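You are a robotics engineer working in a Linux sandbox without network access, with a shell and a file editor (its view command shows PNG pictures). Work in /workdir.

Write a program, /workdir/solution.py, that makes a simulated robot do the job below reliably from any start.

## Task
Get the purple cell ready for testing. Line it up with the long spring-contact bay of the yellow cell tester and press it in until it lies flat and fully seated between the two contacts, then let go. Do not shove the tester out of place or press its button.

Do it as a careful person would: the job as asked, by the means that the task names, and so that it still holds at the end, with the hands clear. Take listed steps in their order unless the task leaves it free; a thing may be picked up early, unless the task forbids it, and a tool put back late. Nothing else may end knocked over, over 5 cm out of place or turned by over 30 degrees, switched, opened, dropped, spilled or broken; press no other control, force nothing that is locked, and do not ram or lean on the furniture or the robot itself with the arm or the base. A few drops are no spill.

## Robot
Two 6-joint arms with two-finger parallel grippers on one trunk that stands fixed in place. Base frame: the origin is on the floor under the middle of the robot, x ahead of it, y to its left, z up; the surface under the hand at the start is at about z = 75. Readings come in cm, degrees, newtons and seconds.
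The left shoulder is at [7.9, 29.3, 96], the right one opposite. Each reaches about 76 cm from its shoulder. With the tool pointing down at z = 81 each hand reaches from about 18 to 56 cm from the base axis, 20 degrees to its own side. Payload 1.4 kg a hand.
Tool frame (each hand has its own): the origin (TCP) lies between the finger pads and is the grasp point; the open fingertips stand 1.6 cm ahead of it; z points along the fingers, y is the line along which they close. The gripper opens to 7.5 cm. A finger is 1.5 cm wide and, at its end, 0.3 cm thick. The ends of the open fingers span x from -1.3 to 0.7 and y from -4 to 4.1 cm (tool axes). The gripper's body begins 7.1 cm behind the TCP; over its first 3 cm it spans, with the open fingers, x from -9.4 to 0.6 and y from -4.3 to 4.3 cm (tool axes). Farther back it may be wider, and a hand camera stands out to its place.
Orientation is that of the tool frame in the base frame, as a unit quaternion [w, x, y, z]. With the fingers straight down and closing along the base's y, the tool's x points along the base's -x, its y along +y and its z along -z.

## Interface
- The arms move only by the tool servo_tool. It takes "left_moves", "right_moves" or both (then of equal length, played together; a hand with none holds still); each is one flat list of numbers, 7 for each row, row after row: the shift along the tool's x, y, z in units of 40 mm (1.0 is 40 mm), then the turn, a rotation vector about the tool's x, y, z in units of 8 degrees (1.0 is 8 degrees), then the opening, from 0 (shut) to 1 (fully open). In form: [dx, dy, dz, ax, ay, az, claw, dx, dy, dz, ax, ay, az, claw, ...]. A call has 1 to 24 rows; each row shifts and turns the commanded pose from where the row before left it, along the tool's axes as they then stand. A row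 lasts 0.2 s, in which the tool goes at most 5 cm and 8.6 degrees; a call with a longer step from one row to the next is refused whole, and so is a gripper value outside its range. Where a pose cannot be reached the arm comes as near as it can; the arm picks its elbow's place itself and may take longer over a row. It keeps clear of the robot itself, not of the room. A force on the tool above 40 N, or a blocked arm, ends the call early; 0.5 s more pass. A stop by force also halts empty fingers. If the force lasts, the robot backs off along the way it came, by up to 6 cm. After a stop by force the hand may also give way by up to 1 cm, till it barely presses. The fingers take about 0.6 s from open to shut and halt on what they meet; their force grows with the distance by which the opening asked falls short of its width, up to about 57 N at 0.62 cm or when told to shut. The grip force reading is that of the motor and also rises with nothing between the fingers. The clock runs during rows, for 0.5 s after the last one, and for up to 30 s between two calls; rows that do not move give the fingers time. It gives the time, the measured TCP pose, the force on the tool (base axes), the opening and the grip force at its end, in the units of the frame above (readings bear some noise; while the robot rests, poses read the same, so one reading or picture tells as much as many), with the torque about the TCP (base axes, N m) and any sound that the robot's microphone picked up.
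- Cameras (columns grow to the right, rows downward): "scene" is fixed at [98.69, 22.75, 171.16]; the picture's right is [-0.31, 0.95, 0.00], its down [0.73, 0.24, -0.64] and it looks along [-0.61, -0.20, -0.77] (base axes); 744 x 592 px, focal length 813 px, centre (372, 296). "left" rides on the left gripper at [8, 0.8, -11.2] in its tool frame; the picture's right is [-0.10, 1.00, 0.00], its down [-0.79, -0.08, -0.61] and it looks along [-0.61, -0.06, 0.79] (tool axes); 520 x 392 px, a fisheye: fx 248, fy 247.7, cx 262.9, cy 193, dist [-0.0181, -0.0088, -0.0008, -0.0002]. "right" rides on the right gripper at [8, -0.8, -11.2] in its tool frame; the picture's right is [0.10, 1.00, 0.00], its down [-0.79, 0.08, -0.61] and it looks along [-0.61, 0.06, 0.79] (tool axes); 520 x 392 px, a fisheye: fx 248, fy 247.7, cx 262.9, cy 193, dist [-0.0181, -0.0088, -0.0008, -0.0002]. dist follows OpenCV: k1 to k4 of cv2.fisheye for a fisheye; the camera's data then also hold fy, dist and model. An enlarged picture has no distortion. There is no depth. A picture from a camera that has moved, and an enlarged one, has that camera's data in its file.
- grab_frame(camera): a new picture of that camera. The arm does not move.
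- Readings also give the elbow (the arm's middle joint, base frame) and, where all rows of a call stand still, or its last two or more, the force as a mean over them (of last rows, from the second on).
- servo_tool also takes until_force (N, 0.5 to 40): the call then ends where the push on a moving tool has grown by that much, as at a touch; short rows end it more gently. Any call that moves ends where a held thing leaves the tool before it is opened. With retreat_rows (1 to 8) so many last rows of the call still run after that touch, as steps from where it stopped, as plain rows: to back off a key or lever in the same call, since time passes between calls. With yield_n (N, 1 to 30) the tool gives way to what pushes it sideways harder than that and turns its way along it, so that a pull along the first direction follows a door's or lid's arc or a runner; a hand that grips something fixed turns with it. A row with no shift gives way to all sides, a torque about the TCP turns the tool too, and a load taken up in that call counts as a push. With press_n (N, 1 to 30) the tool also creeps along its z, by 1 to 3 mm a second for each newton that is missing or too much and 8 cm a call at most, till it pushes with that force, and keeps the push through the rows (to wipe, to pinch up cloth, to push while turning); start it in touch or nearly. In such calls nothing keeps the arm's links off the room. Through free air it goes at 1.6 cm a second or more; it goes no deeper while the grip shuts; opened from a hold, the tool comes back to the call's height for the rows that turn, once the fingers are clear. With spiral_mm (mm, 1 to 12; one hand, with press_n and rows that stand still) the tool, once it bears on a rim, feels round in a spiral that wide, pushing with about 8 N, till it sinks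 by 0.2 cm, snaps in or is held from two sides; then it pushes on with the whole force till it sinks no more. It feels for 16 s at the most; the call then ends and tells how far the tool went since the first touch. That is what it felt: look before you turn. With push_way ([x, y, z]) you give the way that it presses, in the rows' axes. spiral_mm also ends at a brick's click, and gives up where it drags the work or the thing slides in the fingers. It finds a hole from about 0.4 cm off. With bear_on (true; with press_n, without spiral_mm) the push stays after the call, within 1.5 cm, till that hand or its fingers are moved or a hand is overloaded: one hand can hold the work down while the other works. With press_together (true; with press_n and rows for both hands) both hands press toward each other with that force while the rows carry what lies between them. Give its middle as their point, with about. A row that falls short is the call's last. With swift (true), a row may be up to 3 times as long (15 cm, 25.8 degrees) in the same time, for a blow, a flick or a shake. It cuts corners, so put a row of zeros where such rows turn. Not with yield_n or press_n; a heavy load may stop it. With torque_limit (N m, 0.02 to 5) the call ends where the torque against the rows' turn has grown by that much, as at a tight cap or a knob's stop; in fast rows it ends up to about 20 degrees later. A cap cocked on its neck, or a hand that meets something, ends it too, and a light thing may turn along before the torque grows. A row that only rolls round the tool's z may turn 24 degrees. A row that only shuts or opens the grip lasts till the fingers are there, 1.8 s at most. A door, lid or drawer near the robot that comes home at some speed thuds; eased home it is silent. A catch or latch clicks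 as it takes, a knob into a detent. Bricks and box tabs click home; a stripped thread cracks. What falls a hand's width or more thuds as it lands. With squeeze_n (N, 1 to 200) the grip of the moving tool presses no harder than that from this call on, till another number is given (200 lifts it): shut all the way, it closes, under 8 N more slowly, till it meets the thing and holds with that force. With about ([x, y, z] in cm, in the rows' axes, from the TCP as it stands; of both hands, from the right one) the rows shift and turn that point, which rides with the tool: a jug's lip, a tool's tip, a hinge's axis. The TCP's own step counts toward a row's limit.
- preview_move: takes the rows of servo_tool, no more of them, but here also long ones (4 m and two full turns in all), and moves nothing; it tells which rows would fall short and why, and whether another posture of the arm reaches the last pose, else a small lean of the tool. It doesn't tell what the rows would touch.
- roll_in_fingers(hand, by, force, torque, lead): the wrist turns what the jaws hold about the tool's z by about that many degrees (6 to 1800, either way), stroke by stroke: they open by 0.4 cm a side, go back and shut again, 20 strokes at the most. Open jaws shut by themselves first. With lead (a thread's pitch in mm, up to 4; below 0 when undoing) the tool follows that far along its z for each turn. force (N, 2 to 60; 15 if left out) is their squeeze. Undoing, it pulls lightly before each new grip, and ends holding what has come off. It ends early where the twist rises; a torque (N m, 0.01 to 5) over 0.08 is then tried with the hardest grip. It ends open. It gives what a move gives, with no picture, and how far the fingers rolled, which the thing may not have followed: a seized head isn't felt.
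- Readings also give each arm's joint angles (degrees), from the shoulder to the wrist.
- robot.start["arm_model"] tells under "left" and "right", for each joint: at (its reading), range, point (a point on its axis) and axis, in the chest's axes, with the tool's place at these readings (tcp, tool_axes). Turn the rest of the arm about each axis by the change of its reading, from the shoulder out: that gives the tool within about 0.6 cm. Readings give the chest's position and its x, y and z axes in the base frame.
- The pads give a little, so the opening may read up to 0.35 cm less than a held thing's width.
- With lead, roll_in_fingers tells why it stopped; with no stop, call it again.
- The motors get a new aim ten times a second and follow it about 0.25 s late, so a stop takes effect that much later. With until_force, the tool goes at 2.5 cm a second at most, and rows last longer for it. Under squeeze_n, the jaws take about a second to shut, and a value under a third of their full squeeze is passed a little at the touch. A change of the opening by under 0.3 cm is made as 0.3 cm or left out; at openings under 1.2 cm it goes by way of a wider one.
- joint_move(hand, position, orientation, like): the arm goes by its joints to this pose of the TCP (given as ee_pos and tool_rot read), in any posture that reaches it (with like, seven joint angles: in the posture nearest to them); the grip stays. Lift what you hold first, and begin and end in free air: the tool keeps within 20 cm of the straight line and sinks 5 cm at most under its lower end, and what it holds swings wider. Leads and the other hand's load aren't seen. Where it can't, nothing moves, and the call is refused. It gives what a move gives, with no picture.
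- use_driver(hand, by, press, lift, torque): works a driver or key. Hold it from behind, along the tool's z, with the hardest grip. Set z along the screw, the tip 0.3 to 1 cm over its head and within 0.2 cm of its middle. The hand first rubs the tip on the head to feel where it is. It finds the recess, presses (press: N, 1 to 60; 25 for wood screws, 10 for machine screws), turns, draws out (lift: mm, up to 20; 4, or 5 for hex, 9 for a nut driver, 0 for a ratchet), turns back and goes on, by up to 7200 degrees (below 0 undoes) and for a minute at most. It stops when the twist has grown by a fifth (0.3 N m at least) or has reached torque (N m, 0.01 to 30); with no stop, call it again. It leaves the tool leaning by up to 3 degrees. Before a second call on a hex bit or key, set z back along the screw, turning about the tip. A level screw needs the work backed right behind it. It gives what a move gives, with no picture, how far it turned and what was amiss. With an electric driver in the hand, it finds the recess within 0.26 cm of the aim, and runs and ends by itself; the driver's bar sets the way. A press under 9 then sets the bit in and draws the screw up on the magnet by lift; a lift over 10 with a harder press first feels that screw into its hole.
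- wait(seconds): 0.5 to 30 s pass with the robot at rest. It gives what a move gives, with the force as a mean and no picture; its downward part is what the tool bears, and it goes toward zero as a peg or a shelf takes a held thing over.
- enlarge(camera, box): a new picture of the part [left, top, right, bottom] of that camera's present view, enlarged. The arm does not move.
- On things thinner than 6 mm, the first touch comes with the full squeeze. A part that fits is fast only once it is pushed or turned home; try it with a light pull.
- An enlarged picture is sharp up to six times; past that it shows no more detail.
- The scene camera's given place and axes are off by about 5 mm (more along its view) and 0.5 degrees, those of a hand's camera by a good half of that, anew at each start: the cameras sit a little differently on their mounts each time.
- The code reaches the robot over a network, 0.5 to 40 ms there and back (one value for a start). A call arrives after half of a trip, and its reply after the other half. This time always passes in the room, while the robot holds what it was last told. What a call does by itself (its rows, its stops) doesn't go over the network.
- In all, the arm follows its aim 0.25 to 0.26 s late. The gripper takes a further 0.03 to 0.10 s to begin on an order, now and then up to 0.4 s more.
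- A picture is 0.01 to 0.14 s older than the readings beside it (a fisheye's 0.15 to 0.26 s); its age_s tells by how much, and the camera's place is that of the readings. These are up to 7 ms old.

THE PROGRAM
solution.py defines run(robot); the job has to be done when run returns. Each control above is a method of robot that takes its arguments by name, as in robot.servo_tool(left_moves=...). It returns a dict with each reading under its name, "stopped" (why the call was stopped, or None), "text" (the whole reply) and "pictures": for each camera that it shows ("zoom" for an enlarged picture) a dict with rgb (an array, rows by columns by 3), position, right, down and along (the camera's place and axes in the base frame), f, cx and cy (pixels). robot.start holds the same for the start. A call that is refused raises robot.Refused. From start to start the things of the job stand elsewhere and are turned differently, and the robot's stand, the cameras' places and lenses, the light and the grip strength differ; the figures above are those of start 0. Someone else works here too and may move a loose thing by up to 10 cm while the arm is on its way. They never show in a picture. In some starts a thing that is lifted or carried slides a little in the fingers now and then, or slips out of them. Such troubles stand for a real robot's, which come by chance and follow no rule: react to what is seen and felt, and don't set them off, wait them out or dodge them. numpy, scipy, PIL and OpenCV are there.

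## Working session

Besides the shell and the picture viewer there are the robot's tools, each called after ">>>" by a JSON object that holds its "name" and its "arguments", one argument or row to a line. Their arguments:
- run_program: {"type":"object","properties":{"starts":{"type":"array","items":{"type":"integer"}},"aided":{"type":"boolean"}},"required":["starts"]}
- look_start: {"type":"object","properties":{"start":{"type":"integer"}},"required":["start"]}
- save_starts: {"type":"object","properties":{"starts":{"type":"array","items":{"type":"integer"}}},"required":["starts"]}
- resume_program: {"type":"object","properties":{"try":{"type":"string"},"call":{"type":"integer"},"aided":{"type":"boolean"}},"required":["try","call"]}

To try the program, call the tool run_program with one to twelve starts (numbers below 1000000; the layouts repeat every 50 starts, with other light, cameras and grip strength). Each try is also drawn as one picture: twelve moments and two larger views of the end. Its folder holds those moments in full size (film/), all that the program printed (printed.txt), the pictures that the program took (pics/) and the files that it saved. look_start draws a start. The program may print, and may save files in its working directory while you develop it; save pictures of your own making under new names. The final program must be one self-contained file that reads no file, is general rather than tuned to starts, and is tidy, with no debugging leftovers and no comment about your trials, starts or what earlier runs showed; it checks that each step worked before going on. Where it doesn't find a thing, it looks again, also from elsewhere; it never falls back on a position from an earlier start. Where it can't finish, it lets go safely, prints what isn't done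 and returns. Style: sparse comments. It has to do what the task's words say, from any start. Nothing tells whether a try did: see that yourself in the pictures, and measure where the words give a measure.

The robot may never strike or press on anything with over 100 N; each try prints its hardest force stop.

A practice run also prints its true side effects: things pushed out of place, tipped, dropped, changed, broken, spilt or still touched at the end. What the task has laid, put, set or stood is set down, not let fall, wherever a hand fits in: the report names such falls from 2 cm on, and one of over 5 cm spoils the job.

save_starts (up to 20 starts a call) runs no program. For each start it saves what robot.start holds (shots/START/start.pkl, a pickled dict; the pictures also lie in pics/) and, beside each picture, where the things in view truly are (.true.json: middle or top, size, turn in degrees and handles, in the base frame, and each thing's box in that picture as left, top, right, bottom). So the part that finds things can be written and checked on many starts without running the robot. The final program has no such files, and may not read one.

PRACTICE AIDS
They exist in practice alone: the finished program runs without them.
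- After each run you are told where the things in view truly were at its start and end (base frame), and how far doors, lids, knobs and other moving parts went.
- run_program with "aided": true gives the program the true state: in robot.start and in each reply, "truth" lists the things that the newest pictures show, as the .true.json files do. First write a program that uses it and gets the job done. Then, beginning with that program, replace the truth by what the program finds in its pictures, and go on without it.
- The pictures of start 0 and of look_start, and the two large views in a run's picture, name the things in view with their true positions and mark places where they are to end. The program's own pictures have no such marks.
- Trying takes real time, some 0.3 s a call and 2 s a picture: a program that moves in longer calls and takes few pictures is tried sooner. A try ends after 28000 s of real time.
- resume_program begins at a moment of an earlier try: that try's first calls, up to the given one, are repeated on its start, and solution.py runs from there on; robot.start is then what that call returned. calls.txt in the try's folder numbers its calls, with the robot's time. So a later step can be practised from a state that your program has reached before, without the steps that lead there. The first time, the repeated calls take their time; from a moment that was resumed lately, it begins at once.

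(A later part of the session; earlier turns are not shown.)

>>> {"name": "resume_program", "arguments": {
  "try": "040_start155",
  "call": 106,
  "aided": true
}}

```text
start 155: the program ran to its end; ended at 114 s after 13 calls; force stops 0; side effects: none; picture: runs/043_start155/film.png
truly, at the start (base frame, cm): lithium cell middle [31.4, -11.7, 75.7], turned 64.0 degrees; tester bay top [45.3, 4.2, 76.2], turned 45.0 degrees; test button middle [45.0, 7.4, 76.5], slid to -0.0 (shut 0.0, open 0.2); cell tester middle [43.5, 6.0, 76.2], turned 45.0 degrees; left pad reverse key middle [39.0, -20.6, 77.5], slid to -0.0 (shut 0.0, open 0.2); right pad reverse key middle [34.9, -25.7, 77.5], slid to -0.0 (shut 0.0, open 0.2); left pad inner key middle [39.1, -22.4, 77.5], slid to -0.0 (shut 0.0, open 0.2); remote control lid middle [37.5, -23.4, 77.0], turned to -0.0 degrees (shut 0.0, open 125.0); right pad inner key middle [36.7, -25.7, 77.5], slid to -0.0 (shut 0.0, open 0.2); lithium cell middle [35.9, -22.1, 75.9], turned -129.0 degrees; left pad outer key middle [41.0, -20.4, 77.5], slid to -0.0 (shut 0.0, open 0.2); right pad outer key middle [35.1, -27.5, 77.5], slid to -0.0 (shut 0.0, open 0.2); left pad forward key middle [41.1, -22.3, 77.5], slid to -0.0 (shut 0.0, open 0.2); right pad forward key middle [36.9, -27.5, 77.5], slid to -0.0 (shut 0.0, open 0.2); remote control middle [37.6, -23.5, 76.0], turned -129.0 degrees; near small motor flag middle [36.0, -31.3, 75.8], turned to -0.0 degrees (shut 0.0, open 360.0)
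truly, at the end (base frame, cm): lithium cell middle [45.3, 4.2, 76.9], turned 45.0 degrees; tester bay top [45.3, 4.2, 76.2], turned 45.0 degrees; test button middle [44.9, 7.4, 76.5], slid to -0.0 (shut 0.0, open 0.2); cell tester middle [43.4, 6.1, 76.2], turned 45.0 degrees; craft stick offcut middle [58.5, 5.4, 75.1], turned -35.0 degrees; craft stick middle [54.8, -7.4, 75.1], turned -132.0 degrees; craft stick middle [57.2, -6.0, 75.1], turned -125.0 degrees; craft stick middle [60.5, -1.7, 75.1], turned -127.0 degrees; craft stick middle [59.6, -4.6, 75.1], turned -132.0 degrees; right pad outer key middle [35.1, -27.5, 77.5], slid to -0.0 (shut 0.0, open 0.2); lithium cell middle [18.4, -41.8, 76.1], turned -134.0 degrees; right pad reverse key middle [34.9, -25.7, 77.5], slid to -0.0 (shut 0.0, open 0.2); near gear motor middle [35.4, -33.5, 75.5], turned 71.0 degrees; right pad forward key middle [36.9, -27.5, 77.5], slid to -0.0 (shut 0.0, open 0.2); cell tray middle [20.2, -43.5, 75.7], turned -135.0 degrees; near small motor middle [36.4, -31.7, 75.8], turned 53.0 degrees
truly, parts that move: test button slides from 0 (shut) to 2 (open) mm: -0 at the start, -0 to -0 on the way, -0 at the end; left pad reverse key slides from 0 (shut) to 2 (open) mm: -0 at the start, -0 to -0 on the way, -0 at the end; right pad reverse key slides from 0 (shut) to 2 (open) mm: -0 at the start, -0 to -0 on the way, -0 at the end; left pad inner key slides from 0 (shut) to 2 (open) mm: -0 at the start, -0 to -0 on the way, -0 at the end; remote control lid turns from 0 (shut) to 125 (open) degrees: -0 at the start, -0 to -0 on the way, -0 at the end; right pad inner key slides from 0 (shut) to 2 (open) mm: -0 at the start, -0 to -0 on the way, -0 at the end; left pad outer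 key slides from 0 (shut) to 2 (open) mm: -0 at the start, -0 to -0 on the way, -0 at the end; right pad outer key slides from 0 (shut) to 2 (open) mm: -0 at the start, -0 to -0 on the way, -0 at the end
```

```bash
cd /workdir && ls && cat build.sh final.py && wc -l src/*.py
```

```text
body.py
build.sh
cal.pkl
calib.py
check.sh
ds.py
eps.pkl
exp_lib.py
final.py
hue.py
kin.py
lg.sh
lift.py
mont.py
mot.py
pics
rel.py
runs
shots
shove.py
slides.py
solution.py
src
src_old_016
src_old_027
src_old_030
src_old_036
stall.py
start0
summ.py
t1.py
t10.py
t11.py
t12.py
t13.py
t14.py
t15.py
t2.py
t3.py
t4.py
t5.py
t6.py
t7.py
t8.py
t9.py
tabulate_starts.py
util.py
wb.py
win.py
#!/bin/bash
cat src/a_geom.py src/b_vision.py src/b2_find.py > solution.py; printf '\n\n' >> solution.py; cat src/c_arm.py src/d_hand.py src/e_job.py src/z_dev.py "$@" >> solution.py
python -m pyflakes solution.py 2>/dev/null; python -c "import ast;ast.parse(open('solution.py').read())"
import re
parts=[open(f'src/{n}.py').read().strip('\n') for n in ('a_geom','b_vision','b2_find','c_arm','d_hand','e_job')]
text='\n\n\n'.join(parts)+'\n'
text=''.join(l for l in text.splitlines(True) if not re.match(r'\s*(log|POL)\(',l))
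open('solution.py','w').write(text)
   79 src/a_geom.py
   93 src/b2_find.py
  329 src/b_vision.py
   80 src/c_arm.py
  199 src/d_hand.py
  581 src/e_job.py
   69 src/z_dev.py
 1430 total
```

```bash
cd /workdir && cat src/e_job.py
```

```text
# ---------------------------------------------------------------- planning

class Grip:
    """A way to hold the cell: with the hand's camera over the plus end (side 1) or the minus end (-1)."""

    def __init__(self, hand, side, pitch, roll=0, cost=0):
        self.hand, self.side, self.pitch, self.roll, self.cost = hand, side, pitch, roll, cost

    def on(self, cell):
        R = facing(self.side * cell.axis, self.roll, self.pitch)
        return pose(R, cell.middle - R @ self.hand.pinch)

    def leaning_to(self, cell, most, spare=1.0):
        """This grip with the least roll that reaches the cell, or None."""
        outward = self.hand.chain.outward(pose(p=cell.middle))
        way = 1 if facing(self.side * cell.axis, 10)[:3, 2] @ outward > 0 else -1
        for roll in way * np.arange(0, most + 1, 4):
            grip = Grip(self.hand, self.side, self.pitch, roll, self.cost + abs(roll))
            if self.hand.chain.at_ease(grip.on(cell), spare):
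                return grip
        return None


def possible_grips(hands, cell, pitches, most_roll, spare=1.0):
    """Grips that reach the cell, the best first."""
    grips = [Grip(hand, side, pitch, cost=0.6 * abs(pitch - pitches[0])).leaning_to(cell, most_roll, spare)
             for hand in hands for side in (1, -1) for pitch in pitches]
    return sorted((grip for grip in grips if grip), key=lambda grip: grip.cost)


def best_grip(grips, goal, most_roll):
    """Of these grips, the one that brings the cell to the goal with the least leaning in all."""
    best, least = None, np.inf
    for grip in grips:
        there = grip.leaning_to(goal, most_roll) if grip.cost < least else None
        if there and grip.cost + 0.5 * abs(there.roll) < least:
            best, least = grip, grip.cost + 0.5 * abs(there.roll)
    return best


# ---------------------------------------------------------------- the job

class SightingError:
    """Odds of the errors in the held cell's sighted place, lengthwise and in height.

    The two go together, as the error lies mostly along the line of sight. Where the cell comes to
    rest on a contact or a post, its true height is known, and it tips toward the end that is free.
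    """

    def __init__(self, side):
        self.x, self.z = np.meshgrid(np.arange(-45, 46) / 100, np.arange(-20, 21) / 50)
        self.odds = self.bell((self.z + 0.03) / 0.11) * self.bell((side * self.x - 0.8 * self.z - 0.02) / 0.05)

    @staticmethod
    def bell(deviation):
        return (1 + deviation ** 2 / 3) ** -2

    def rested(self, sighted, slope, tipping):
        off = sighted[0] - self.x
        end = sighted[2] - self.z + np.sign(off) * CELL_HALF * slope
        self.odds *= 0.1 + self.bell((end - np.interp(np.abs(off), (0.14, 0.24), ON_EDGE)) / 0.06)
        self.odds *= np.interp(np.abs(off), (0.03, 0.08), (0.1, 1))
        self.odds *= 1.2 + np.tanh(np.sign(off) * tipping / 0.02)

    def likeliest(self):
        odds = gaussian_filter1d(self.odds, 4, axis=1)
        best = odds.sum(0).argmax()
        return np.array([self.x[0, best], 0, np.average(self.z[:, best], weights=odds[:, best])])


class Job:
    def __init__(self, robot):
        self.robot = robot
        self.hands = [Hand(robot, "left"), Hand(robot, "right")]
        self.scene = Camera(robot, "scene")
        self.tester = self.cell = self.taken_from = None
        self.sureness, self.floor, self.attempts_held = 0.0, TABLE, 0
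        self.setbacks = (Trouble, robot.Refused, ValueError, cv2.error)

    @property
    def bay(self):
        return Rod(apply(self.tester, [SEAT_X, 0, SEAT]), self.tester[:3, 0])

    @property
    def mouth(self):
        return Rod(self.bay.middle + 1.5 * UP, self.bay.axis)

    def over_tester(self, point, margin=0.0):
        x, y, _ = apply(inverse(self.tester), point)
        return abs(x) < 3.8 + margin and abs(y - 2.55) < 4.05 + margin

    def in_bay(self):
        """Whether the cell lies between the contacts, the right way round."""
        rod = self.cell.seen_from(inverse(self.tester))
        x, y, z = rod.middle
        return (abs(x - SEAT_X) < 0.3 and abs(y) < 0.5 and rod.axis[0] > 0 and abs(rod.axis[1]) < 0.15
                and z + CELL_HALF * abs(rod.axis[2]) < ENTERED + 0.33)

    def seated(self):
        rod = self.cell.seen_from(inverse(self.tester))
        _, y, z = rod.middle
        return self.in_bay() and abs(y) < 0.2 and z + CELL_HALF * abs(rod.axis[2]) < SEAT + 0.25

    def sunk(self, hand):
        """Whether the held cell is down between the posts."""
        x, y, z = apply(inverse(self.tester) @ hand.tool, hand.held.middle)
        return np.hypot(x, y) < 1 and z < 2.85

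    # ------------------------------------------------------------ finding

    def note_cell(self, view, rod):
        """Take this as the cell, its axis toward the plus end; earlier views count if it has kept its place."""
        last = self.cell
        if last and abs(rod.axis @ last.axis) > 0.9 and np.linalg.norm(rod.middle - last.middle) < 4:
            rod = rod.toward(last.axis)
        else:
            self.sureness = 0.0
        sureness = 0.7 * self.sureness + plus_ahead(view, rod)
        self.cell, self.sureness = rod.toward(sureness * rod.axis), abs(sureness)
        log('cell', self.cell.middle, self.cell.axis, round(self.sureness, 1))

    def spot_tester(self, camera, whole):
        for guess in yellow_spots(whole):
            tester = find_tester(camera.look((apply(guess, [0, 2.5, DECK]), 8)), guess, 180)
            if tester is not None:
                eye = whole.place[:3, 3]
                origin = eye + (tester[:3, 3] - eye) * (eye[2] - TABLE) / (eye[2] - tester[2, 3])
                self.tester = pose(turn_onto(tester[:3, 2], UP) @ tester[:3, :3], origin)
                log('tester', self.tester[:3, 3], self.tester[:3, 0])
                return True
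        return False

    def spot_cell(self, camera, whole):
        for _, guess in lying_cells(whole, TABLE + CELL_R):
            view = camera.look((guess.middle, 5))
            rod = loose_cell(view, TABLE + CELL_R)
            if rod is not None:
                ends = view.pixels(apply(inverse(view.place), rod.middle + np.outer([-2, 2], rod.axis)))
                a, b = view.on_level(ends, TABLE + SEAT + 0.3)
                if not self.over_tester((a + b) / 2):
                    a, b = view.on_level(ends, TABLE + CELL_R)
                self.note_cell(view, rod)
                self.cell = Rod((a + b) / 2, b - a).toward(self.cell.axis)
                return True
        return False

    def park(self, hand):
        place = hand.chain.points[0] * [1, 1.15, 0] + [19, 0, TABLE + 23]
        if not hand.held and np.linalg.norm(hand.tool[:3, 3] - place) > 3:
            hand.rise(14)
            hand.jump(pose(facing([-1, 0]), place))

    def outlooks(self):
        """Cameras to look with: that of the scene, then the hands' from several places."""
        yield self.scene
        for hand in self.hands:
            if hand.held:
                yield hand.camera
            self.park(hand)
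        yield self.scene
        for hand in () if any(hand.held for hand in self.hands) else self.hands:
            foot = hand.chain.points[0] * [1, 1, 0]
            for angle in (40, 15, 65):
                outward = turn(-np.sign(foot[1]) * np.radians(angle) * UP)[:, 0]
                hand.jump(pose(facing(np.cross(UP, outward)), foot + 38 * outward + (TABLE + 15) * UP))
                hand.send([], rest=3)
                yield hand.camera
            self.park(hand)

    def survey(self, need_cell):
        need_tester = True
        for camera in self.outlooks():
            whole = camera.look_round()
            need_tester = need_tester and not self.spot_tester(camera, whole)
            need_cell = need_cell and (need_tester or not self.spot_cell(camera, whole))
            if not need_tester and not need_cell:
                return
        raise Trouble(f"the {'tester' if need_tester else 'cell'} is not to be seen")

    def free_places(self):
        for camera in self.outlooks():
            screens = [ball for hand in self.hands for ball in hand.bulk()]
            yield from bare_places(camera.look_round(), self.cell, screens)

    def see_tester(self, hand):
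        """Find the tester from close by; the picture also shows what the hand holds."""
        held = [(apply(hand.tool, hand.held.middle), 3.2)] if hand.held else []
        for radius, turns in ((5.5, 0), (10, 180)):
            view = hand.camera.look((apply(self.tester, [0, 1.8, 2]), radius), *held)
            tester = find_tester(view, self.tester, turns)
            if tester is not None:
                self.tester = tester
                return view
        raise Trouble("the tester is not where it was")

    def see_on_tester(self, hand):
        """The tester and the cell on it, from one picture. Between the contacts the cell has few ways to lie."""
        last = self.cell.seen_from(inverse(self.tester))
        view = self.see_tester(hand)
        self.cell = last.seen_from(self.tester)
        rod, share = expected_cell(view, self.cell, np.cross(UP, self.cell.axis), (2, 2, 2, 0.5, 0.3))
        x, y, z = apply(inverse(self.tester), rod.middle)
        log('  free', np.array([x, y, z]), rod.seen_from(inverse(self.tester)).axis, round(share, 2))
        share -= 0.08
        for z, slope in ((SEAT, 0), (ENTERED, 0), (ENTERED, 0.22), (ENTERED, -0.22)) if np.hypot(x, y) < 1.5 else ():
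            guess = Rod([SEAT_X, 0, z], [1, 0, slope]).seen_from(self.tester)
            between, agreeing = expected_cell(view, guess, self.tester[:3, 1], (0.03, 0.2, 0.2, 0.05, 0.05), False)
            if agreeing > share:
                rod, share = between, agreeing
        if share < 0.35:
            raise Trouble("the cell is not where it was")
        self.note_cell(view, rod)
        log('on tester', self.cell.seen_from(inverse(self.tester)).middle, self.cell.seen_from(inverse(self.tester)).axis, round(share, 2), TRUE())

    def see_loose(self, hand, radius):
        if self.over_tester(self.cell.middle, 1):
            return self.see_on_tester(hand)
        for radius in (radius, 14):
            view = hand.camera.look((self.cell.middle, radius))
            for _, guess in lying_cells(view, self.cell.middle[2])[:1] if radius > 10 else ():
                view = hand.camera.look((guess.middle, 6))
            rod = loose_cell(view, self.cell.middle[2])
            if rod is not None:
                return self.note_cell(view, rod)
        raise Trouble("the cell is not where it was")

    def see_held(self, hand, view=None):
        """Find the cell in the fingers anew, for it may have slid.

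        Its ends show best against the table, so in a picture of the tester its place lengthwise is kept.
        """
        if not hand.holds():
            raise Trouble("the cell is not in the fingers")
        tool, last, rod, share = hand.tool, hand.held, None, 0.0
        if view is not None:
            guess = Rod(last.middle + last.axis * ((hand.gauged - last.middle) @ last.axis), last.axis)
            rod, share = expected_cell(view, guess.seen_from(tool), tool[:3, 1], (0.015, 0.1, 0.4, 0.03, 0.15))
            share += 0.15 * (share > 0 and self.sunk(hand))  # a post then hides one end
        if share < 0.3:
            view = view or hand.camera.look((apply(tool, last.middle), 4))
            anew, agreeing = expected_cell(view, last.seen_from(tool), tool[:3, 1], (0.6, 0.25, 0.6, 0.04, 0.15))
            if agreeing > share + 0.1:
                rod, share, hand.gauged = anew, agreeing, apply(inverse(tool), anew.middle)
        if share < 0.2 or np.linalg.norm(rod.middle - apply(tool, hand.pinch)) > 3:
            raise Trouble("the cell is not to be seen in the fingers")
        hand.held = rod.seen_from(inverse(tool))
        log('  held', hand.held.middle, hand.held.axis, round(share, 2), hand.width)
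        return rod

    # ------------------------------------------------------------ picking up

    def plan(self):
        """A grip, and where to lay the cell for a new grip if none takes it straight to the bay."""
        most_roll = 36 if self.over_tester(self.cell.middle) else 12
        grips = possible_grips(self.hands, self.cell, PITCHES, most_roll)
        grip = best_grip(grips, self.mouth, 40)
        if grip:
            return grip, None
        grips = grips or possible_grips(self.hands, self.cell, (0, -10, 10, -20, 20, -28), max(most_roll, 24), 0.5)
        bearers = [hand for hand in self.hands if possible_grips([hand], self.mouth, PITCHES[:2], 40)]
        for place in self.free_places() if grips and bearers else ():
            near = [hand for hand in bearers if 25 < np.linalg.norm((place - hand.chain.points[0])[:2]) < 49]
            for angle in (0, 180, 60, -60, 120, -120) if near else ():
                there = Rod(place, turn(np.radians(angle) * UP) @ self.bay.axis)
                if best_grip(possible_grips(near, there, PITCHES[:2], 0, 2.0), self.mouth, 40):
                    grip = best_grip(grips[:8], there, 8)
                    if grip:
                        return grip, there
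        raise Trouble("no hand can bring the cell to the bay")

    def approach(self, grip):
        """Bring the open fingers over the cell, wherever it has got to; False if this grip does not reach it there."""
        hand, chain = grip.hand, grip.hand.chain
        for other in self.hands:
            if other is not hand:
                self.park(other)
        hand.opening = 3.0
        T, close = grip.on(self.cell), False
        hand.rise(9)
        hand.travel(chain.above(T, 10), chain.above(T, 7))
        for _ in range(8):
            self.see_loose(hand, 4.5 if close else 7)
            change, T = gap(T, grip.on(self.cell)), grip.on(self.cell)
            if not chain.at_ease(T, 0.25):
                return False
            if np.linalg.norm(change[:2]) > (1.5 if close else 3.5) or np.linalg.norm(change[3:]) > 0.3:
                hand.rise(6)
                hand.travel(chain.above(T, 7))
                close = False
            elif close:
                return True
            else:
                hand.glide(shifted(T, 2.8 * UP), pace=1.5)
                close = True
        raise Trouble("the cell does not keep its place")

    def touch_down(self, hand, point, goal):
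        """Lower till the tool comes to rest on something, keeping a point of it over the goal."""
        stalls = 0
        for _ in range(14):
            before = apply(hand.tool, point)
            hand.nudge(point, (goal - before) * [1, 1, 0] - 0.4 * UP)
            log('  down', apply(hand.tool, point) - goal, np.degrees(hand.lead()), hand.bearing())
            stalls = stalls + 1 if before[2] - apply(hand.tool, point)[2] < 0.1 else 0
            if stalls > 1 and hand.bearing() > 2.8 or stalls > 2:
                return hand.ease()
        raise Trouble("the fingers met nothing")

    def pick(self, grip):
        hand = grip.hand
        for _ in range(3):
            cell = self.cell
            R = turn_onto(unit(cell.axis * [1, 1, 0]), cell.axis) @ grip.on(cell)[:3, :3]
            hand.steer(hand.pinch, cell.middle + 1.7 * UP, R, (0.2, 0.4))
            hand.send([], rest=1)
            self.see_loose(hand, 4)
            change = np.linalg.norm(self.cell.middle - cell.middle)
            if change > 2 or self.cell.axis @ cell.axis < 0.95:
                raise Trouble("the cell has moved")
            if change < 0.5:
                break
        cell = self.cell
        hand.steer(hand.pinch, cell.middle + 0.7 * UP, R, (0.2, 0.3), 3)
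        height = apply(inverse(self.tester), cell.middle)[2] if self.over_tester(cell.middle) else CELL_R
        if height > RAIL:
            hand.open(2.4)
            hand.steer(hand.pinch, cell.middle + max(0.2, 2.5 - height) * UP, R, (0.12, 0.15))
        else:
            self.taken_from = cell if height == CELL_R else self.taken_from
            self.touch_down(hand, hand.pinch, cell.middle)
            if abs(grip.roll) > 5:
                hand.open(2.0)
                self.touch_down(hand, hand.pinch, cell.middle)
        width = hand.opening
        hand.shut()
        log('shut', hand.width, apply(hand.tool, hand.pinch) - cell.middle, TRUE())
        hand.held, self.attempts_held = Rod(hand.pinch, R.T @ cell.axis), 0
        self.floor = apply(hand.tool, hand.pinch)[2] - height
        self.floor = self.see_held(hand).middle[2] - height
        middle = hand.held.middle
        if height < RAIL:
            depth = (CELL_R - (width / 2 + 0.3) * abs(R[2, 1]) - 0.4 * abs(R[2, 0])) / abs(R[2, 2])
            hand.tips = np.array([hand.tips[0], middle[1], middle[2] + depth])
        self.lift(hand)
        self.see_held(hand)

    def lift(self, hand):
        """Raise the held cell just high enough to clear the tester, so that it cannot fall far."""
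        middle = hand.held.middle
        if self.sunk(hand) and not self.comes_free(hand, middle, UP):
            self.let_go(hand)
            raise Trouble("the contacts hold the cell")
        start = apply(hand.tool, middle)
        if start[2] < self.floor + CARRY - 1.6:
            hand.nudge(middle, 1.2 * UP)
        hand.steer(middle, np.r_[start[:2], self.floor + CARRY - 0.2], None, (1.0, 0.45), 3)
        hand.send([], rest=1)

    def carry(self, hand, goal, most_roll):
        """Bring the held cell level above the goal; gives the grip that it then has."""
        side = np.sign(hand.held.axis[0])
        pitch = np.degrees(np.arcsin(side * hand.held.axis[2]))
        grip = Grip(hand, side, pitch)
        grip = grip.leaning_to(goal, most_roll) or grip.leaning_to(goal, most_roll, 0.4)
        if grip is None:
            raise Trouble("the cell cannot be brought there with this grip")
        log('carry', side, grip.roll, pitch, TRUE())
        R = grip.on(goal)[:3, :3]
        hand.travel(pose(R, np.r_[goal.middle[:2], self.floor + CARRY] - R @ hand.held.middle), pace=2.0)
        return grip

    def let_go(self, hand):
        if hand.held:
            self.cell, hand.held = hand.held.seen_from(hand.tool), None
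        hand.open(2.1)
        start = apply(hand.tool, hand.tips)
        if self.over_tester(self.cell.middle):
            self.draw_out(hand)
        else:
            hand.nudge(hand.tips, -0.9 * hand.tool[:3, 2])
        hand.nudge(hand.tips, start - 1.9 * hand.tool[:3, 2] - apply(hand.tool, hand.tips))
        hand.open(3.5)

    def comes_free(self, hand, point, way):
        """Draw a point of the tool up by a centimetre; if the light tester comes along, set it down again."""
        def height():
            self.see_tester(hand)
            return apply(inverse(self.tester) @ hand.tool, point)[2]

        start, before = apply(hand.tool, point), height()
        hand.steer(point, start + way, None, (0.45, 0.4), 3)
        free = height() > before + 0.2
        log('drawn', round(before, 2), round(apply(inverse(self.tester) @ hand.tool, point)[2] - before, 2), apply(hand.tool, point) - start, TRUE())
        if not free:
            hand.steer(point, start, None, (0.15, 0.15), 3)
            self.see_tester(hand)
        return free

    def draw_out(self, hand):
        """A fingertip may be caught between the cell and a rail; leaning further frees it."""
        for _ in range(3):
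            if self.comes_free(hand, hand.tips, -hand.tool[:3, 2]):
                return
            lower = -np.sign(hand.tool[2, 1])
            tip, R = hand.tips + [0, 1.2 * lower, -0.2], hand.tool[:3, :3] @ turn([np.radians(11) * lower, 0, 0])
            hand.glide(pose(R, apply(hand.aim, tip) - R @ tip), pace=1.0)

    def set_down(self, hand, place):
        self.carry(hand, place, 20)
        self.see_held(hand)
        hand.steer(hand.held.middle, np.r_[place.middle[:2], self.floor + 2.4], None, (0.5, 0.5), 3)
        self.touch_down(hand, hand.held.middle, place.middle)
        self.let_go(hand)

    # ------------------------------------------------------------ putting in

    def insert(self, hand):
        """Lower the cell between the contacts, watching it and the tester in the same picture, and let go."""
        low = ENTERED + 0.008 * abs(self.carry(hand, self.mouth, 44).roll)
        error = SightingError(np.sign(hand.held.axis[0]))
        step, stalls, low_shifts, z, free_slope = None, 0, 0, 0.0, 0.0
        for _ in range(80):
            cell = self.see_held(hand, self.see_tester(hand))
            middle, axes, last_z = hand.held.middle, self.tester[:3, :3], z
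            sighted = apply(inverse(self.tester), cell.middle) - [SEAT_X, 0, 0]
            x, y, z = sighted - error.likeliest()
            twist = turn_vector(turn_onto(cell.axis, self.bay.axis))
            skew, slope = np.degrees(np.linalg.norm(twist)), cell.axis @ axes[:, 2]
            stalls = stalls + 1 if step == "sink" and last_z - z < 0.1 else 0
            free_slope = free_slope if step == "sink" else slope
            resting = step == "sink" and abs(slope) > 0.075 or stalls > 1 and hand.bearing() > 2.5 or stalls > 2
            limit = max(low, ENTERED + 0.2) if resting or stalls else low
            deep = z < limit and z + CELL_HALF * abs(slope) < low + 0.28
            astray = abs(x) > (0.09 if low_shifts > 1 and z > 2.8 else 0.3) or abs(y) > 0.45
            log('at', sighted, np.degrees(twist @ axes), 'lead', np.degrees(hand.lead()), hand.bearing(), TRUE(), step)
            if np.hypot(x, y) > 3.5 or skew > 20:
                step = "carry"
                self.lift(hand)
                self.carry(hand, self.mouth, 44)
            elif deep and step != "raise" and abs(y) < 0.45:
                hand.ease()
                return self.let_go(hand)
            elif z < 3.5 and resting or z < CLEAR and (astray or step == "raise"):
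                step, low_shifts = "raise", 0
                if resting:
                    error.rested(sighted, slope, slope - free_slope)
                    log('blocked', sighted, slope, error.likeliest())
                if hand.bearing() > 0:
                    hand.ease()
                if not self.sunk(hand):
                    hand.nudge(middle, axes @ [0, 0, max(3.6 - z, 0.5)], joints=PLANE, rest=2)
                elif not self.comes_free(hand, middle, UP):
                    return self.let_go(hand)
            elif z > 3.95 or z > CLEAR and (abs(x) > 0.35 or abs(y) > 0.5 or skew > 2.5):
                step, height = "near", max(3.6, z - 0.8) if np.hypot(x, y) < 0.8 and skew < 8 else max(z, 4.0)
                hand.nudge(middle, axes @ [-x, -y, height - z], twist, rest=2)
            elif (abs(x) > 0.05 or abs(y) > 0.25) and z > 2.85 and low_shifts < 2 and hand.bearing() < 2.5:
                step, low_shifts = "shift", low_shifts + (z < CLEAR)
                hand.nudge(middle, axes @ [-x, -y, 0], twist * UP, WRIST, rest=2)
            else:
                step = "sink"
                hand.nudge(middle, axes @ [0, -y, -np.clip(z - 2.7, 0.3, 0.6)], joints=PLANE, rest=2)
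        raise Trouble("the cell would not line up with the bay")

    def press(self, hand, force):
        """Press on the cell, nearer its higher end, with the tips of the nearly shut fingers astride its back."""
        R, astride = hand.tool[:3, :3], hand.tips + [0, 0, 0.55]
        slope = self.cell.axis @ self.tester[:3, 2]
        goal = self.cell.middle + np.clip(8 * slope, -1, 1) * self.cell.axis
        hand.steer(astride, goal - 0.8 * R[:, 2], R, (0.15, 0.3))
        hand.open(0.7)
        hand.steer(astride, goal - 0.5 * R[:, 2], R, (0.12, 0.35))
        log('astride', (apply(hand.tool, astride) - goal) @ self.tester[:3, :3], hand.width, TRUE())
        hand.nudge(astride, goal - apply(hand.tool, astride) - 0.3 * UP)
        log('touch', (apply(hand.tool, astride) - goal) @ self.tester[:3, :3], np.degrees(hand.lead()), hand.bearing(), TRUE())
        hand.push(astride, force)
        log('pushed', (apply(hand.tool, astride) - goal) @ self.tester[:3, :3], np.degrees(hand.lead()), hand.bearing(), hand.width, TRUE())
        hand.ease()
        if hand.width > 1.05:  # the fingers have slid down round the cell
            return self.let_go(hand)
        start = apply(hand.tool, astride)
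        for rise in (0.9, 1.8):
            hand.nudge(astride, start + rise * unit(UP - R[:, 2]) - apply(hand.tool, astride))
        hand.open(3.5)

    def seat(self, hand):
        """With the hand upright, whose camera then sees the cell's height best, press till the cell lies flat."""
        side = np.sign(hand.tool[:3, 0] @ self.bay.axis)
        grips = (Grip(hand, side, pitch).leaning_to(self.mouth, 44, 0.7) for pitch in (0, 6, -6, 12, -12, 18))
        grip = next((grip for grip in grips if grip), None)
        if grip is None:
            raise Trouble("the cell is out of reach")
        hand.glide(shifted(grip.on(self.mouth), 1.6 * UP), pace=1.0)
        for force in (13, 19, 27, None):
            self.see_on_tester(hand)
            if self.seated():
                return
            if not self.in_bay():
                raise Trouble("the cell does not lie between the contacts")
            if force:
                self.press(hand, force)
        raise Trouble("the cell does not go all the way in")

    # ------------------------------------------------------------ the whole

    def holder(self):
        return next((hand for hand in self.hands if hand.held), None)

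    def attempt(self):
        """Whether the cell is seated; it is not if it was only laid elsewhere."""
        hand = self.holder()
        if hand and self.attempts_held > 1 and self.taken_from:
            self.set_down(hand, self.taken_from)
            return False
        self.attempts_held += 1
        self.survey(need_cell=hand is None)
        if hand is None:
            for _ in range(4):
                grip, place = self.plan()
                log('plan', grip.hand.name, grip.side, grip.roll, grip.pitch, place and (place.middle, place.axis))
                if self.approach(grip):
                    break
            else:
                raise Trouble("the cell is out of reach")
            hand = grip.hand
            if not self.in_bay():
                self.pick(grip)
            if hand.held and place:
                self.set_down(hand, place)
                return False
        if hand.held:
            self.insert(hand)
        self.seat(hand)
        return True

    def withdraw(self):
        """Bring the hands up into free air; a held cell only as high as it is carried."""
        for hand in self.hands:
            if hand.held and hand.holds():
                self.lift(hand)
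                continue
            hand.held = None
            if hand.opening < 2 and hand.width > 0.95:
                hand.open(2.4)
            hand.rise(14)
            if hand.lost:
                hand.jump(hand.tool)

    def give_up(self):
        """Lay a held cell down, where it was taken from or else right here, and clear the hands."""
        hand = self.holder()
        for step in (self.withdraw, lambda: self.set_down(hand, self.taken_from or self.cell),
                     lambda: self.touch_down(hand, hand.pinch, apply(hand.tool, hand.pinch)),
                     lambda: self.let_go(hand), self.withdraw):
            try:
                if self.holder() or step == self.withdraw:
                    step()
            except self.setbacks:
                continue

    def run(self):
        problem = None
        for _ in range(12):
            try:
                self.withdraw()
                if self.attempt():
                    self.withdraw()
                    print("The cell is seated in the tester.")
                    return
            except self.setbacks as trouble:
                problem = trouble
                log('TROUBLE', trouble, TRUE())
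                log(__import__('traceback').format_exc()) if not isinstance(trouble, Trouble) else 0
        self.give_up()
        print(f"Not done: the cell is not seated, because {problem}.")


def run(robot):
    Job(robot).run()
```

```bash
cd /workdir && cat src/a_geom.py src/c_arm.py src/d_hand.py
```

```text
"""Seat the purple cell in the bay of the yellow tester, plus end to the plus contact.

Lengths are in cm. The tester's frame has its origin on the table under the middle of the
bay, x toward the plus post and y toward the label.
"""
import cv2
import numpy as np
from scipy.ndimage import gaussian_filter1d
from scipy.optimize import least_squares
from scipy.spatial.transform import Rotation

UP = np.array([0.0, 0.0, 1.0])
TABLE = 75.0
DECK, RAIL, POST = 1.2, 1.64, 2.5
CELL_R, CELL_HALF, CELL_ROUND = 0.70, 2.435, 0.08
SEAT, SEAT_X, ENTERED = 1.9, -0.065, 2.47
ON_EDGE = (2.98, 3.14)  # heights of the cell's axis where an end rests on a contact or on a post
CLEAR, CARRY = 3.2, 4.9
PITCHES = (-6, 0, -12, 6, 12)  # a hand that leans toward its camera sees the held cell best
ALL, PLANE, WRIST = (0, 1, 2, 3, 4, 5), (1, 2, 3), (3, 4, 5)


class Trouble(Exception):
    """A step did not work out."""


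# ---------------------------------------------------------------- geometry

def unit(v):
    return v / np.maximum(np.linalg.norm(v, axis=-1, keepdims=True), 1e-9)


def turn(vector):
    return cv2.Rodrigues(np.asarray(vector, float))[0]


def turn_vector(R):
    return Rotation.from_matrix(R).as_rotvec()


def turn_onto(a, b):
    n = np.cross(a, b)
    return turn(unit(n) * np.arctan2(np.linalg.norm(n), a @ b))


def pose(R=np.eye(3), p=(0, 0, 0)):
    T = np.eye(4)
    T[:3, :3], T[:3, 3] = R, p
    return T


def inverse(T):
    return pose(T[:3, :3].T, -T[:3, :3].T @ T[:3, 3])


def apply(T, points):
    return np.asarray(points, float) @ T[:3, :3].T + T[:3, 3]


def shifted(T, by):
    return pose(T[:3, :3], T[:3, 3] + by)


def gap(A, B):
    """Shift and rotation vector from pose A to pose B."""
    return np.r_[B[:3, 3] - A[:3, 3], turn_vector(B[:3, :3] @ A[:3, :3].T)]


def moved(T, twist):
    return pose(turn(twist[3:]) @ T[:3, :3], T[:3, 3] + twist[:3])


def facing(axis, roll=0.0, pitch=0.0):
    """Tool pointing down with its x along the level axis, then rolled about that and pitched."""
    x = unit(np.array([axis[0], axis[1], 0.0]))
    R = np.column_stack([x, np.cross(-UP, x), -UP])
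    return R @ turn([np.radians(roll), 0, 0]) @ turn([0, np.radians(pitch), 0])


# ---------------------------------------------------------------- the arms

class Chain:
    """Kinematics of one arm."""

    def __init__(self, start, name):
        model = start["arm_model"][name]
        chest = pose(np.array(start["chest axes"]).T, start["chest position"])
        self.used = [i for i, axis in enumerate(model["axis"]) if np.linalg.norm(axis) > 0.5]
        self.home = np.radians(model["at"])[self.used]
        self.limits = np.radians(model["range"])[self.used]
        self.limits[2, 0] = np.radians(38)  # a straighter elbow follows its aim poorly
        self.points = apply(chest, model["point"])[self.used]
        self.axes = unit(np.array(model["axis"])[self.used] @ chest[:3, :3].T)
        self.tool = chest @ pose(Rotation.from_matrix(np.array(model["tool_axes"]).T).as_matrix(), model["tcp"])

    def forward(self, q):
        """The tool's pose and the Jacobian."""
        T, points, axes = np.eye(4), [], []
        for point, axis, angle in zip(self.points, self.axes, q - self.home):
            points.append(apply(T, point))
            axes.append(T[:3, :3] @ axis)
            R = turn(axis * angle)
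            T = T @ pose(R, point - R @ point)
        T, axes = T @ self.tool, np.array(axes)
        return T, np.vstack([np.cross(axes, T[:3, 3] - np.array(points)).T, axes.T])

    def solve(self, target, q=None):
        """Joint angles for a pose, or None."""
        if q is None:
            q = self.home.copy()
            q[5] = 0
            for joint in (0, 5):
                T = self.forward(q)[0]
                a, b = (self.outward(T), self.outward(target)) if joint == 0 else (T[:3, 0], target[:3, 0])
                way = self.forward(q)[1][5, joint]
                q[joint] += np.sign(way) * np.arctan2(np.cross(a, b)[2], a[:2] @ b[:2])
            q = np.clip(q, *self.limits.T)
        weights, last = np.array([1, 1, 1, 20, 20, 20]), np.inf
        for count in range(40):
            T, J = self.forward(q)
            miss, J = weights * gap(T, target), weights[:, None] * J
            size = np.linalg.norm(miss)
            if size < 0.01 or count > 5 and size > 0.97 * last:
                return q if size < 0.01 else None
            step = np.linalg.solve(J.T @ J + 0.3 * np.eye(6), J.T @ miss)
            q, last = np.clip(q + step * min(1, 0.5 / np.abs(step).max()), *self.limits.T), size
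        return None

    def outward(self, T):
        return unit((T[:3, 3] - self.points[0]) * [1, 1, 0])

    def above(self, T, height):
        """A pose higher up and a little nearer, where the arm is stretched no more."""
        return shifted(T, height * (UP - 0.3 * self.outward(T)))

    def at_ease(self, T, spare=1.0):
        """Whether the pose is reached with room to spare for corrections."""
        q = self.solve(shifted(T, spare * (1.5 * self.outward(T) + 1.5 * UP)))
        margin = spare * np.radians([6, 6, 4, 6, 6, 8])
        return q is not None and bool(np.all((q > self.limits[:, 0] + margin) & (q < self.limits[:, 1] - margin)))

    def route(self, start, q, goal):
        """Poses from start to goal as the joints would go, but changing height evenly and never overstretched."""
        last = self.solve(goal)
        if last is None:
            raise Trouble("a pose is out of reach")
        way = []
        for share in np.linspace(0, 1, int(np.degrees(np.abs(last - q).max()) / 10) + 2)[1:-1]:
            angles = q + share * (last - q)
            T = self.forward(angles)[0]
            T[2, 3] = start[2, 3] + share * (goal[2, 3] - start[2, 3])
            for _ in range(10):
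                if self.solve(shifted(T, 0.5 * self.outward(T)), angles) is not None:
                    break
                T = shifted(T, -0.5 * self.outward(T))
            way.append(T)
        return [*way, goal]


class Camera:
    def __init__(self, robot, name, carrier=lambda: np.eye(4)):
        self.robot, self.name, self.carrier = robot, name, carrier
        self.picture = robot.start["pictures"][name]
        self.mount = inverse(carrier()) @ camera_pose(self.picture)
        self.size = np.array(self.picture["rgb"].shape[1::-1])

    def enlarge(self, low, high):
        low = np.clip(low, 0, self.size - 30)
        box = [int(v) for v in (*low, *np.clip(high, low + 30, self.size))]
        return View(self.robot.enlarge(camera=self.name, box=box)["pictures"]["zoom"])

    def look(self, *balls):
        """An enlarged picture of balls, each a centre in the base frame and a radius."""
        rims = []
        for centre, radius in balls:
            centre = apply(inverse(self.carrier() @ self.mount), centre)
            right = unit(np.cross([0, 1, 0], centre))
            down = np.cross(unit(centre), right)
            rims.extend(raw_pixels(self.picture, centre + radius * np.array([right, -right, down, -down])))
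        return self.enlarge(np.min(rims, 0), np.max(rims, 0))

    def look_round(self):
        return self.enlarge(0 * self.size, self.size)


class Hand:
    """One arm with its gripper and camera. aim is the commanded pose, which the soft arm trails."""

    STIFFNESS = np.array([80, 80, 80, 10, 10, 10]) * 100.0
    DRAG = {1: (-0.9, 0.6), 4: (-0.2, 0.2)}
    RELIEF = np.array([1, 0.6, 0, 0, 0.5, 0.5])

    def __init__(self, robot, name):
        self.robot, self.name = robot, name
        self.chain = Chain(robot.start, name)
        self.reading = robot.start
        self.aim, self.opening = self.tool, 7.5
        self.camera = Camera(robot, name, lambda: self.tool)
        self.tips = np.array([-0.3, 0.0, 1.7])
        self.held = self.gauged = None
        self.lost = False

    @property
    def tool(self):
        w, x, y, z = self.reading[self.name + "_tool_rot"]
        return pose(Rotation.from_quat([x, y, z, w]).as_matrix(), self.reading[self.name + "_ee_pos"])

    @property
    def joints(self):
        return np.radians(self.reading[self.name + "_joint angles"])[self.chain.used]

    @property
    def width(self):
        return self.reading[self.name + "_opening"]

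    @property
    def pinch(self):
        return self.tips - [0, 0, 0.65]

    def holds(self):
        return self.opening == 0 and 0.95 < self.width < 1.75

    def bulk(self):
        """Balls, each a centre and a radius, that roughly fill the hand and the forearm."""
        y = self.width / 2 + 0.5
        balls = np.array([(0, y, 0, 2), (0, -y, 0, 2), (-1, y, -4, 3), (-1, -y, -4, 3), (-3, 0, -10, 6),
                          (8, 0, -11, 3), (-6, y, -6, 3), (-6, -y, -6, 3), (0, 0, -17, 5), (-4, 0, -23, 7)])
        forearm = np.linspace(apply(self.tool, [0, 0, -28]), self.reading[self.name + "_elbow"], 5)
        return [*zip(apply(self.tool, balls[:, :3]), balls[:, 3]), *((centre, 6) for centre in forearm)]

    def send(self, poses, rest=1, **options):
        """Command these poses one after the other, then some rows of rest."""
        claw, rows = float(np.clip(self.opening / 7.5, 0, 1)), []
        for T in poses:
            g = gap(self.aim, T)
            count = int(np.ceil(max(np.linalg.norm(g[:3]) / 3, np.degrees(np.linalg.norm(g[3:])) / 7.5, 0.1)))
            for i in range(count):
                R = moved(self.aim, g * i / count)[:3, :3]
                rows.append([*(g[:3] @ R / 4 / count), *(np.degrees(g[3:] @ R) / 8 / count), claw])
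            self.aim = T
        rows += [[0, 0, 0, 0, 0, 0, claw]] * rest
        for i in range(0, len(rows), 24):
            moves = {self.name + "_moves": [float(v) for row in rows[i:i + 24] for v in row]}
            self.reading = self.robot.servo_tool(**moves, **options)
            reason = self.reading["stopped"] or ("out of reach" if "out of reach" in self.reading["text"] else None)
            if reason and "left the tool" in reason and not self.held:
                self.aim = self.tool
                return
            if reason:
                self.aim, self.lost = self.tool, True
                raise Trouble(f"the {self.name} arm did not finish a move ({reason})")

    def glide(self, *poses, pace=2.5):
        """Along these poses, starting and ending gently so that the arm doesn't swing."""
        path = [self.aim, *poses]
        gaps = [gap(a, b) for a, b in zip(path, poses)]
        ends = np.cumsum([0] + [max(np.linalg.norm(g[:3]) / pace, np.degrees(np.linalg.norm(g[3:])) / 7, 1e-6)
                                for g in gaps])
        legs = int(ends[-1] / 11) + 1
        shares = (1 - np.cos(np.linspace(0, np.pi, int(1.6 * ends[-1] / legs) + 4)[1:])) / 2
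        for leg in range(legs):
            marks = np.interp((leg + shares) * ends[-1] / legs, ends, range(len(ends)))
            pieces = np.minimum(marks.astype(int), len(gaps) - 1)
            self.send([moved(path[i], gaps[i] * (mark - i)) for i, mark in zip(pieces, marks)], 3 * (leg == legs - 1))

    def open(self, width):
        self.opening = width
        self.send([], rest=3)

    def shut(self):
        self.opening = 0
        self.send([], rest=5, squeeze_n=25)

    def jump(self, T):
        """Through free air by the joints; this also makes the aim known anew."""
        x, y, z, w = Rotation.from_matrix(T[:3, :3]).as_quat()
        self.reading = self.robot.joint_move(hand=self.name, position=[float(v) for v in T[:3, 3]],
                                             orientation=[float(w), float(x), float(y), float(z)])
        self.aim, self.lost = T, False

    def travel(self, T, *then, pace=2.5):
        q = self.chain.solve(self.aim, self.joints)
        self.glide(*self.chain.route(self.aim, self.joints if q is None else q, T), *then, pace=pace)

    def rise(self, height):
        """Up till the tool is this high over the table, straight at first."""
        way = TABLE + height - self.tool[2, 3]
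        if way > 1:
            first = shifted(self.aim, min(way, 1.5) * UP)
            try:
                self.glide(first, self.chain.above(first, max(way - 1.5, 0)))
            except Trouble:
                self.jump(self.chain.above(shifted(self.tool, -2 * self.chain.outward(self.tool)), way))

    def lead(self):
        """How far each joint's aim is ahead of the joint."""
        return np.linalg.solve(self.chain.forward(self.joints)[1], gap(self.tool, self.aim))

    def offset(self, T, angles):
        """The pose T changed as the tool would be by these turns of the joints."""
        q = self.joints
        return moved(T, gap(self.chain.forward(q)[0], self.chain.forward(q + angles)[0]))

    def jacobian(self, point):
        T, J = self.chain.forward(self.joints)
        return np.vstack([J[:3] + np.cross(J[3:].T, T[:3, :3] @ point).T, J[3:]])

    def nudge(self, point, shift, twist=np.zeros(3), joints=ALL, rest=1):
        """A small move of a point of the tool by these joints; the tool may roll about its x axis.

        The big joints move by jerks, so the shoulder is left out of very small moves, and joints that are
        left out are relieved so that they don't creep.
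        """
        weights, used = np.eye(6), np.isin(range(6), joints)
        weights[3:, 3:] = np.diag([1, 5, 5]) @ self.tool[:3, :3].T
        if joints == WRIST:
            weights[2, 2] = 0.05
        J, wanted, lead = weights @ self.jacobian(point), weights @ np.r_[shift, twist], self.lead()
        damping = np.diag(np.where(used, [1, 1, 12, 1, 1, 0.3], 1e9))
        change = np.linalg.solve(J.T @ J + damping, J.T @ wanted)
        if abs(change[1]) < np.radians(0.15):
            damping[1, 1] = 1e9
            change = np.linalg.solve(J.T @ J + damping, J.T @ wanted)
        slack = np.where(used, 0, self.RELIEF * (np.radians([0, -0.15, 0, 0, 0, 0]) - lead))
        for joint, (back, forth) in self.DRAG.items():
            if change[joint] > np.radians(0.08):
                slack[joint] = max(0, np.radians(forth) - lead[joint])
            elif change[joint] < -np.radians(0.08):
                slack[joint] = min(0, np.radians(back) - lead[joint])
        count = int(np.linalg.norm(shift) / 0.45) + 1
        self.send([self.offset(self.aim, slack + change * (i + 1) / count) for i in range(count)], rest=rest)

    def steer(self, point, goal, R=None, within=(0.15, 0.35), tries=5):
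        """Nudge a point of the tool to a goal, within a level and an upright tolerance."""
        for _ in range(tries):
            miss = goal - apply(self.tool, point)
            twist = np.zeros(3) if R is None else turn_vector(R @ self.tool[:3, :3].T)
            if abs(miss[2]) < within[1]:
                miss[2] = 0
            if np.linalg.norm(miss) < within[0] and np.linalg.norm(twist) < np.radians(2.5):
                return
            self.nudge(point, miss, twist)

    def bearing(self):
        """The upward force on the tool, in newtons."""
        return self.reading.get(self.name + "_mean force", self.reading[self.name + "_ft_force"])[2]

    def push(self, point, force):
        """Bear straight down with this force. Each joint is aimed by its own give, so that the tool doesn't skid."""
        give = self.jacobian(point)[:3].T @ (-force * UP) / self.STIFFNESS
        count = int(force / 2) + 1
        self.send([self.offset(self.aim, give * (i + 1) / count) for i in range(count)], rest=3)

    def ease(self):
        """Stop bearing on anything, without moving."""
        lead = self.lead()
        count = int(np.linalg.norm(gap(self.tool, self.aim)[:3]) / 0.8) + 1
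        self.send([self.offset(self.tool, lead * (1 - (i + 1) / count)) for i in range(count)])
```

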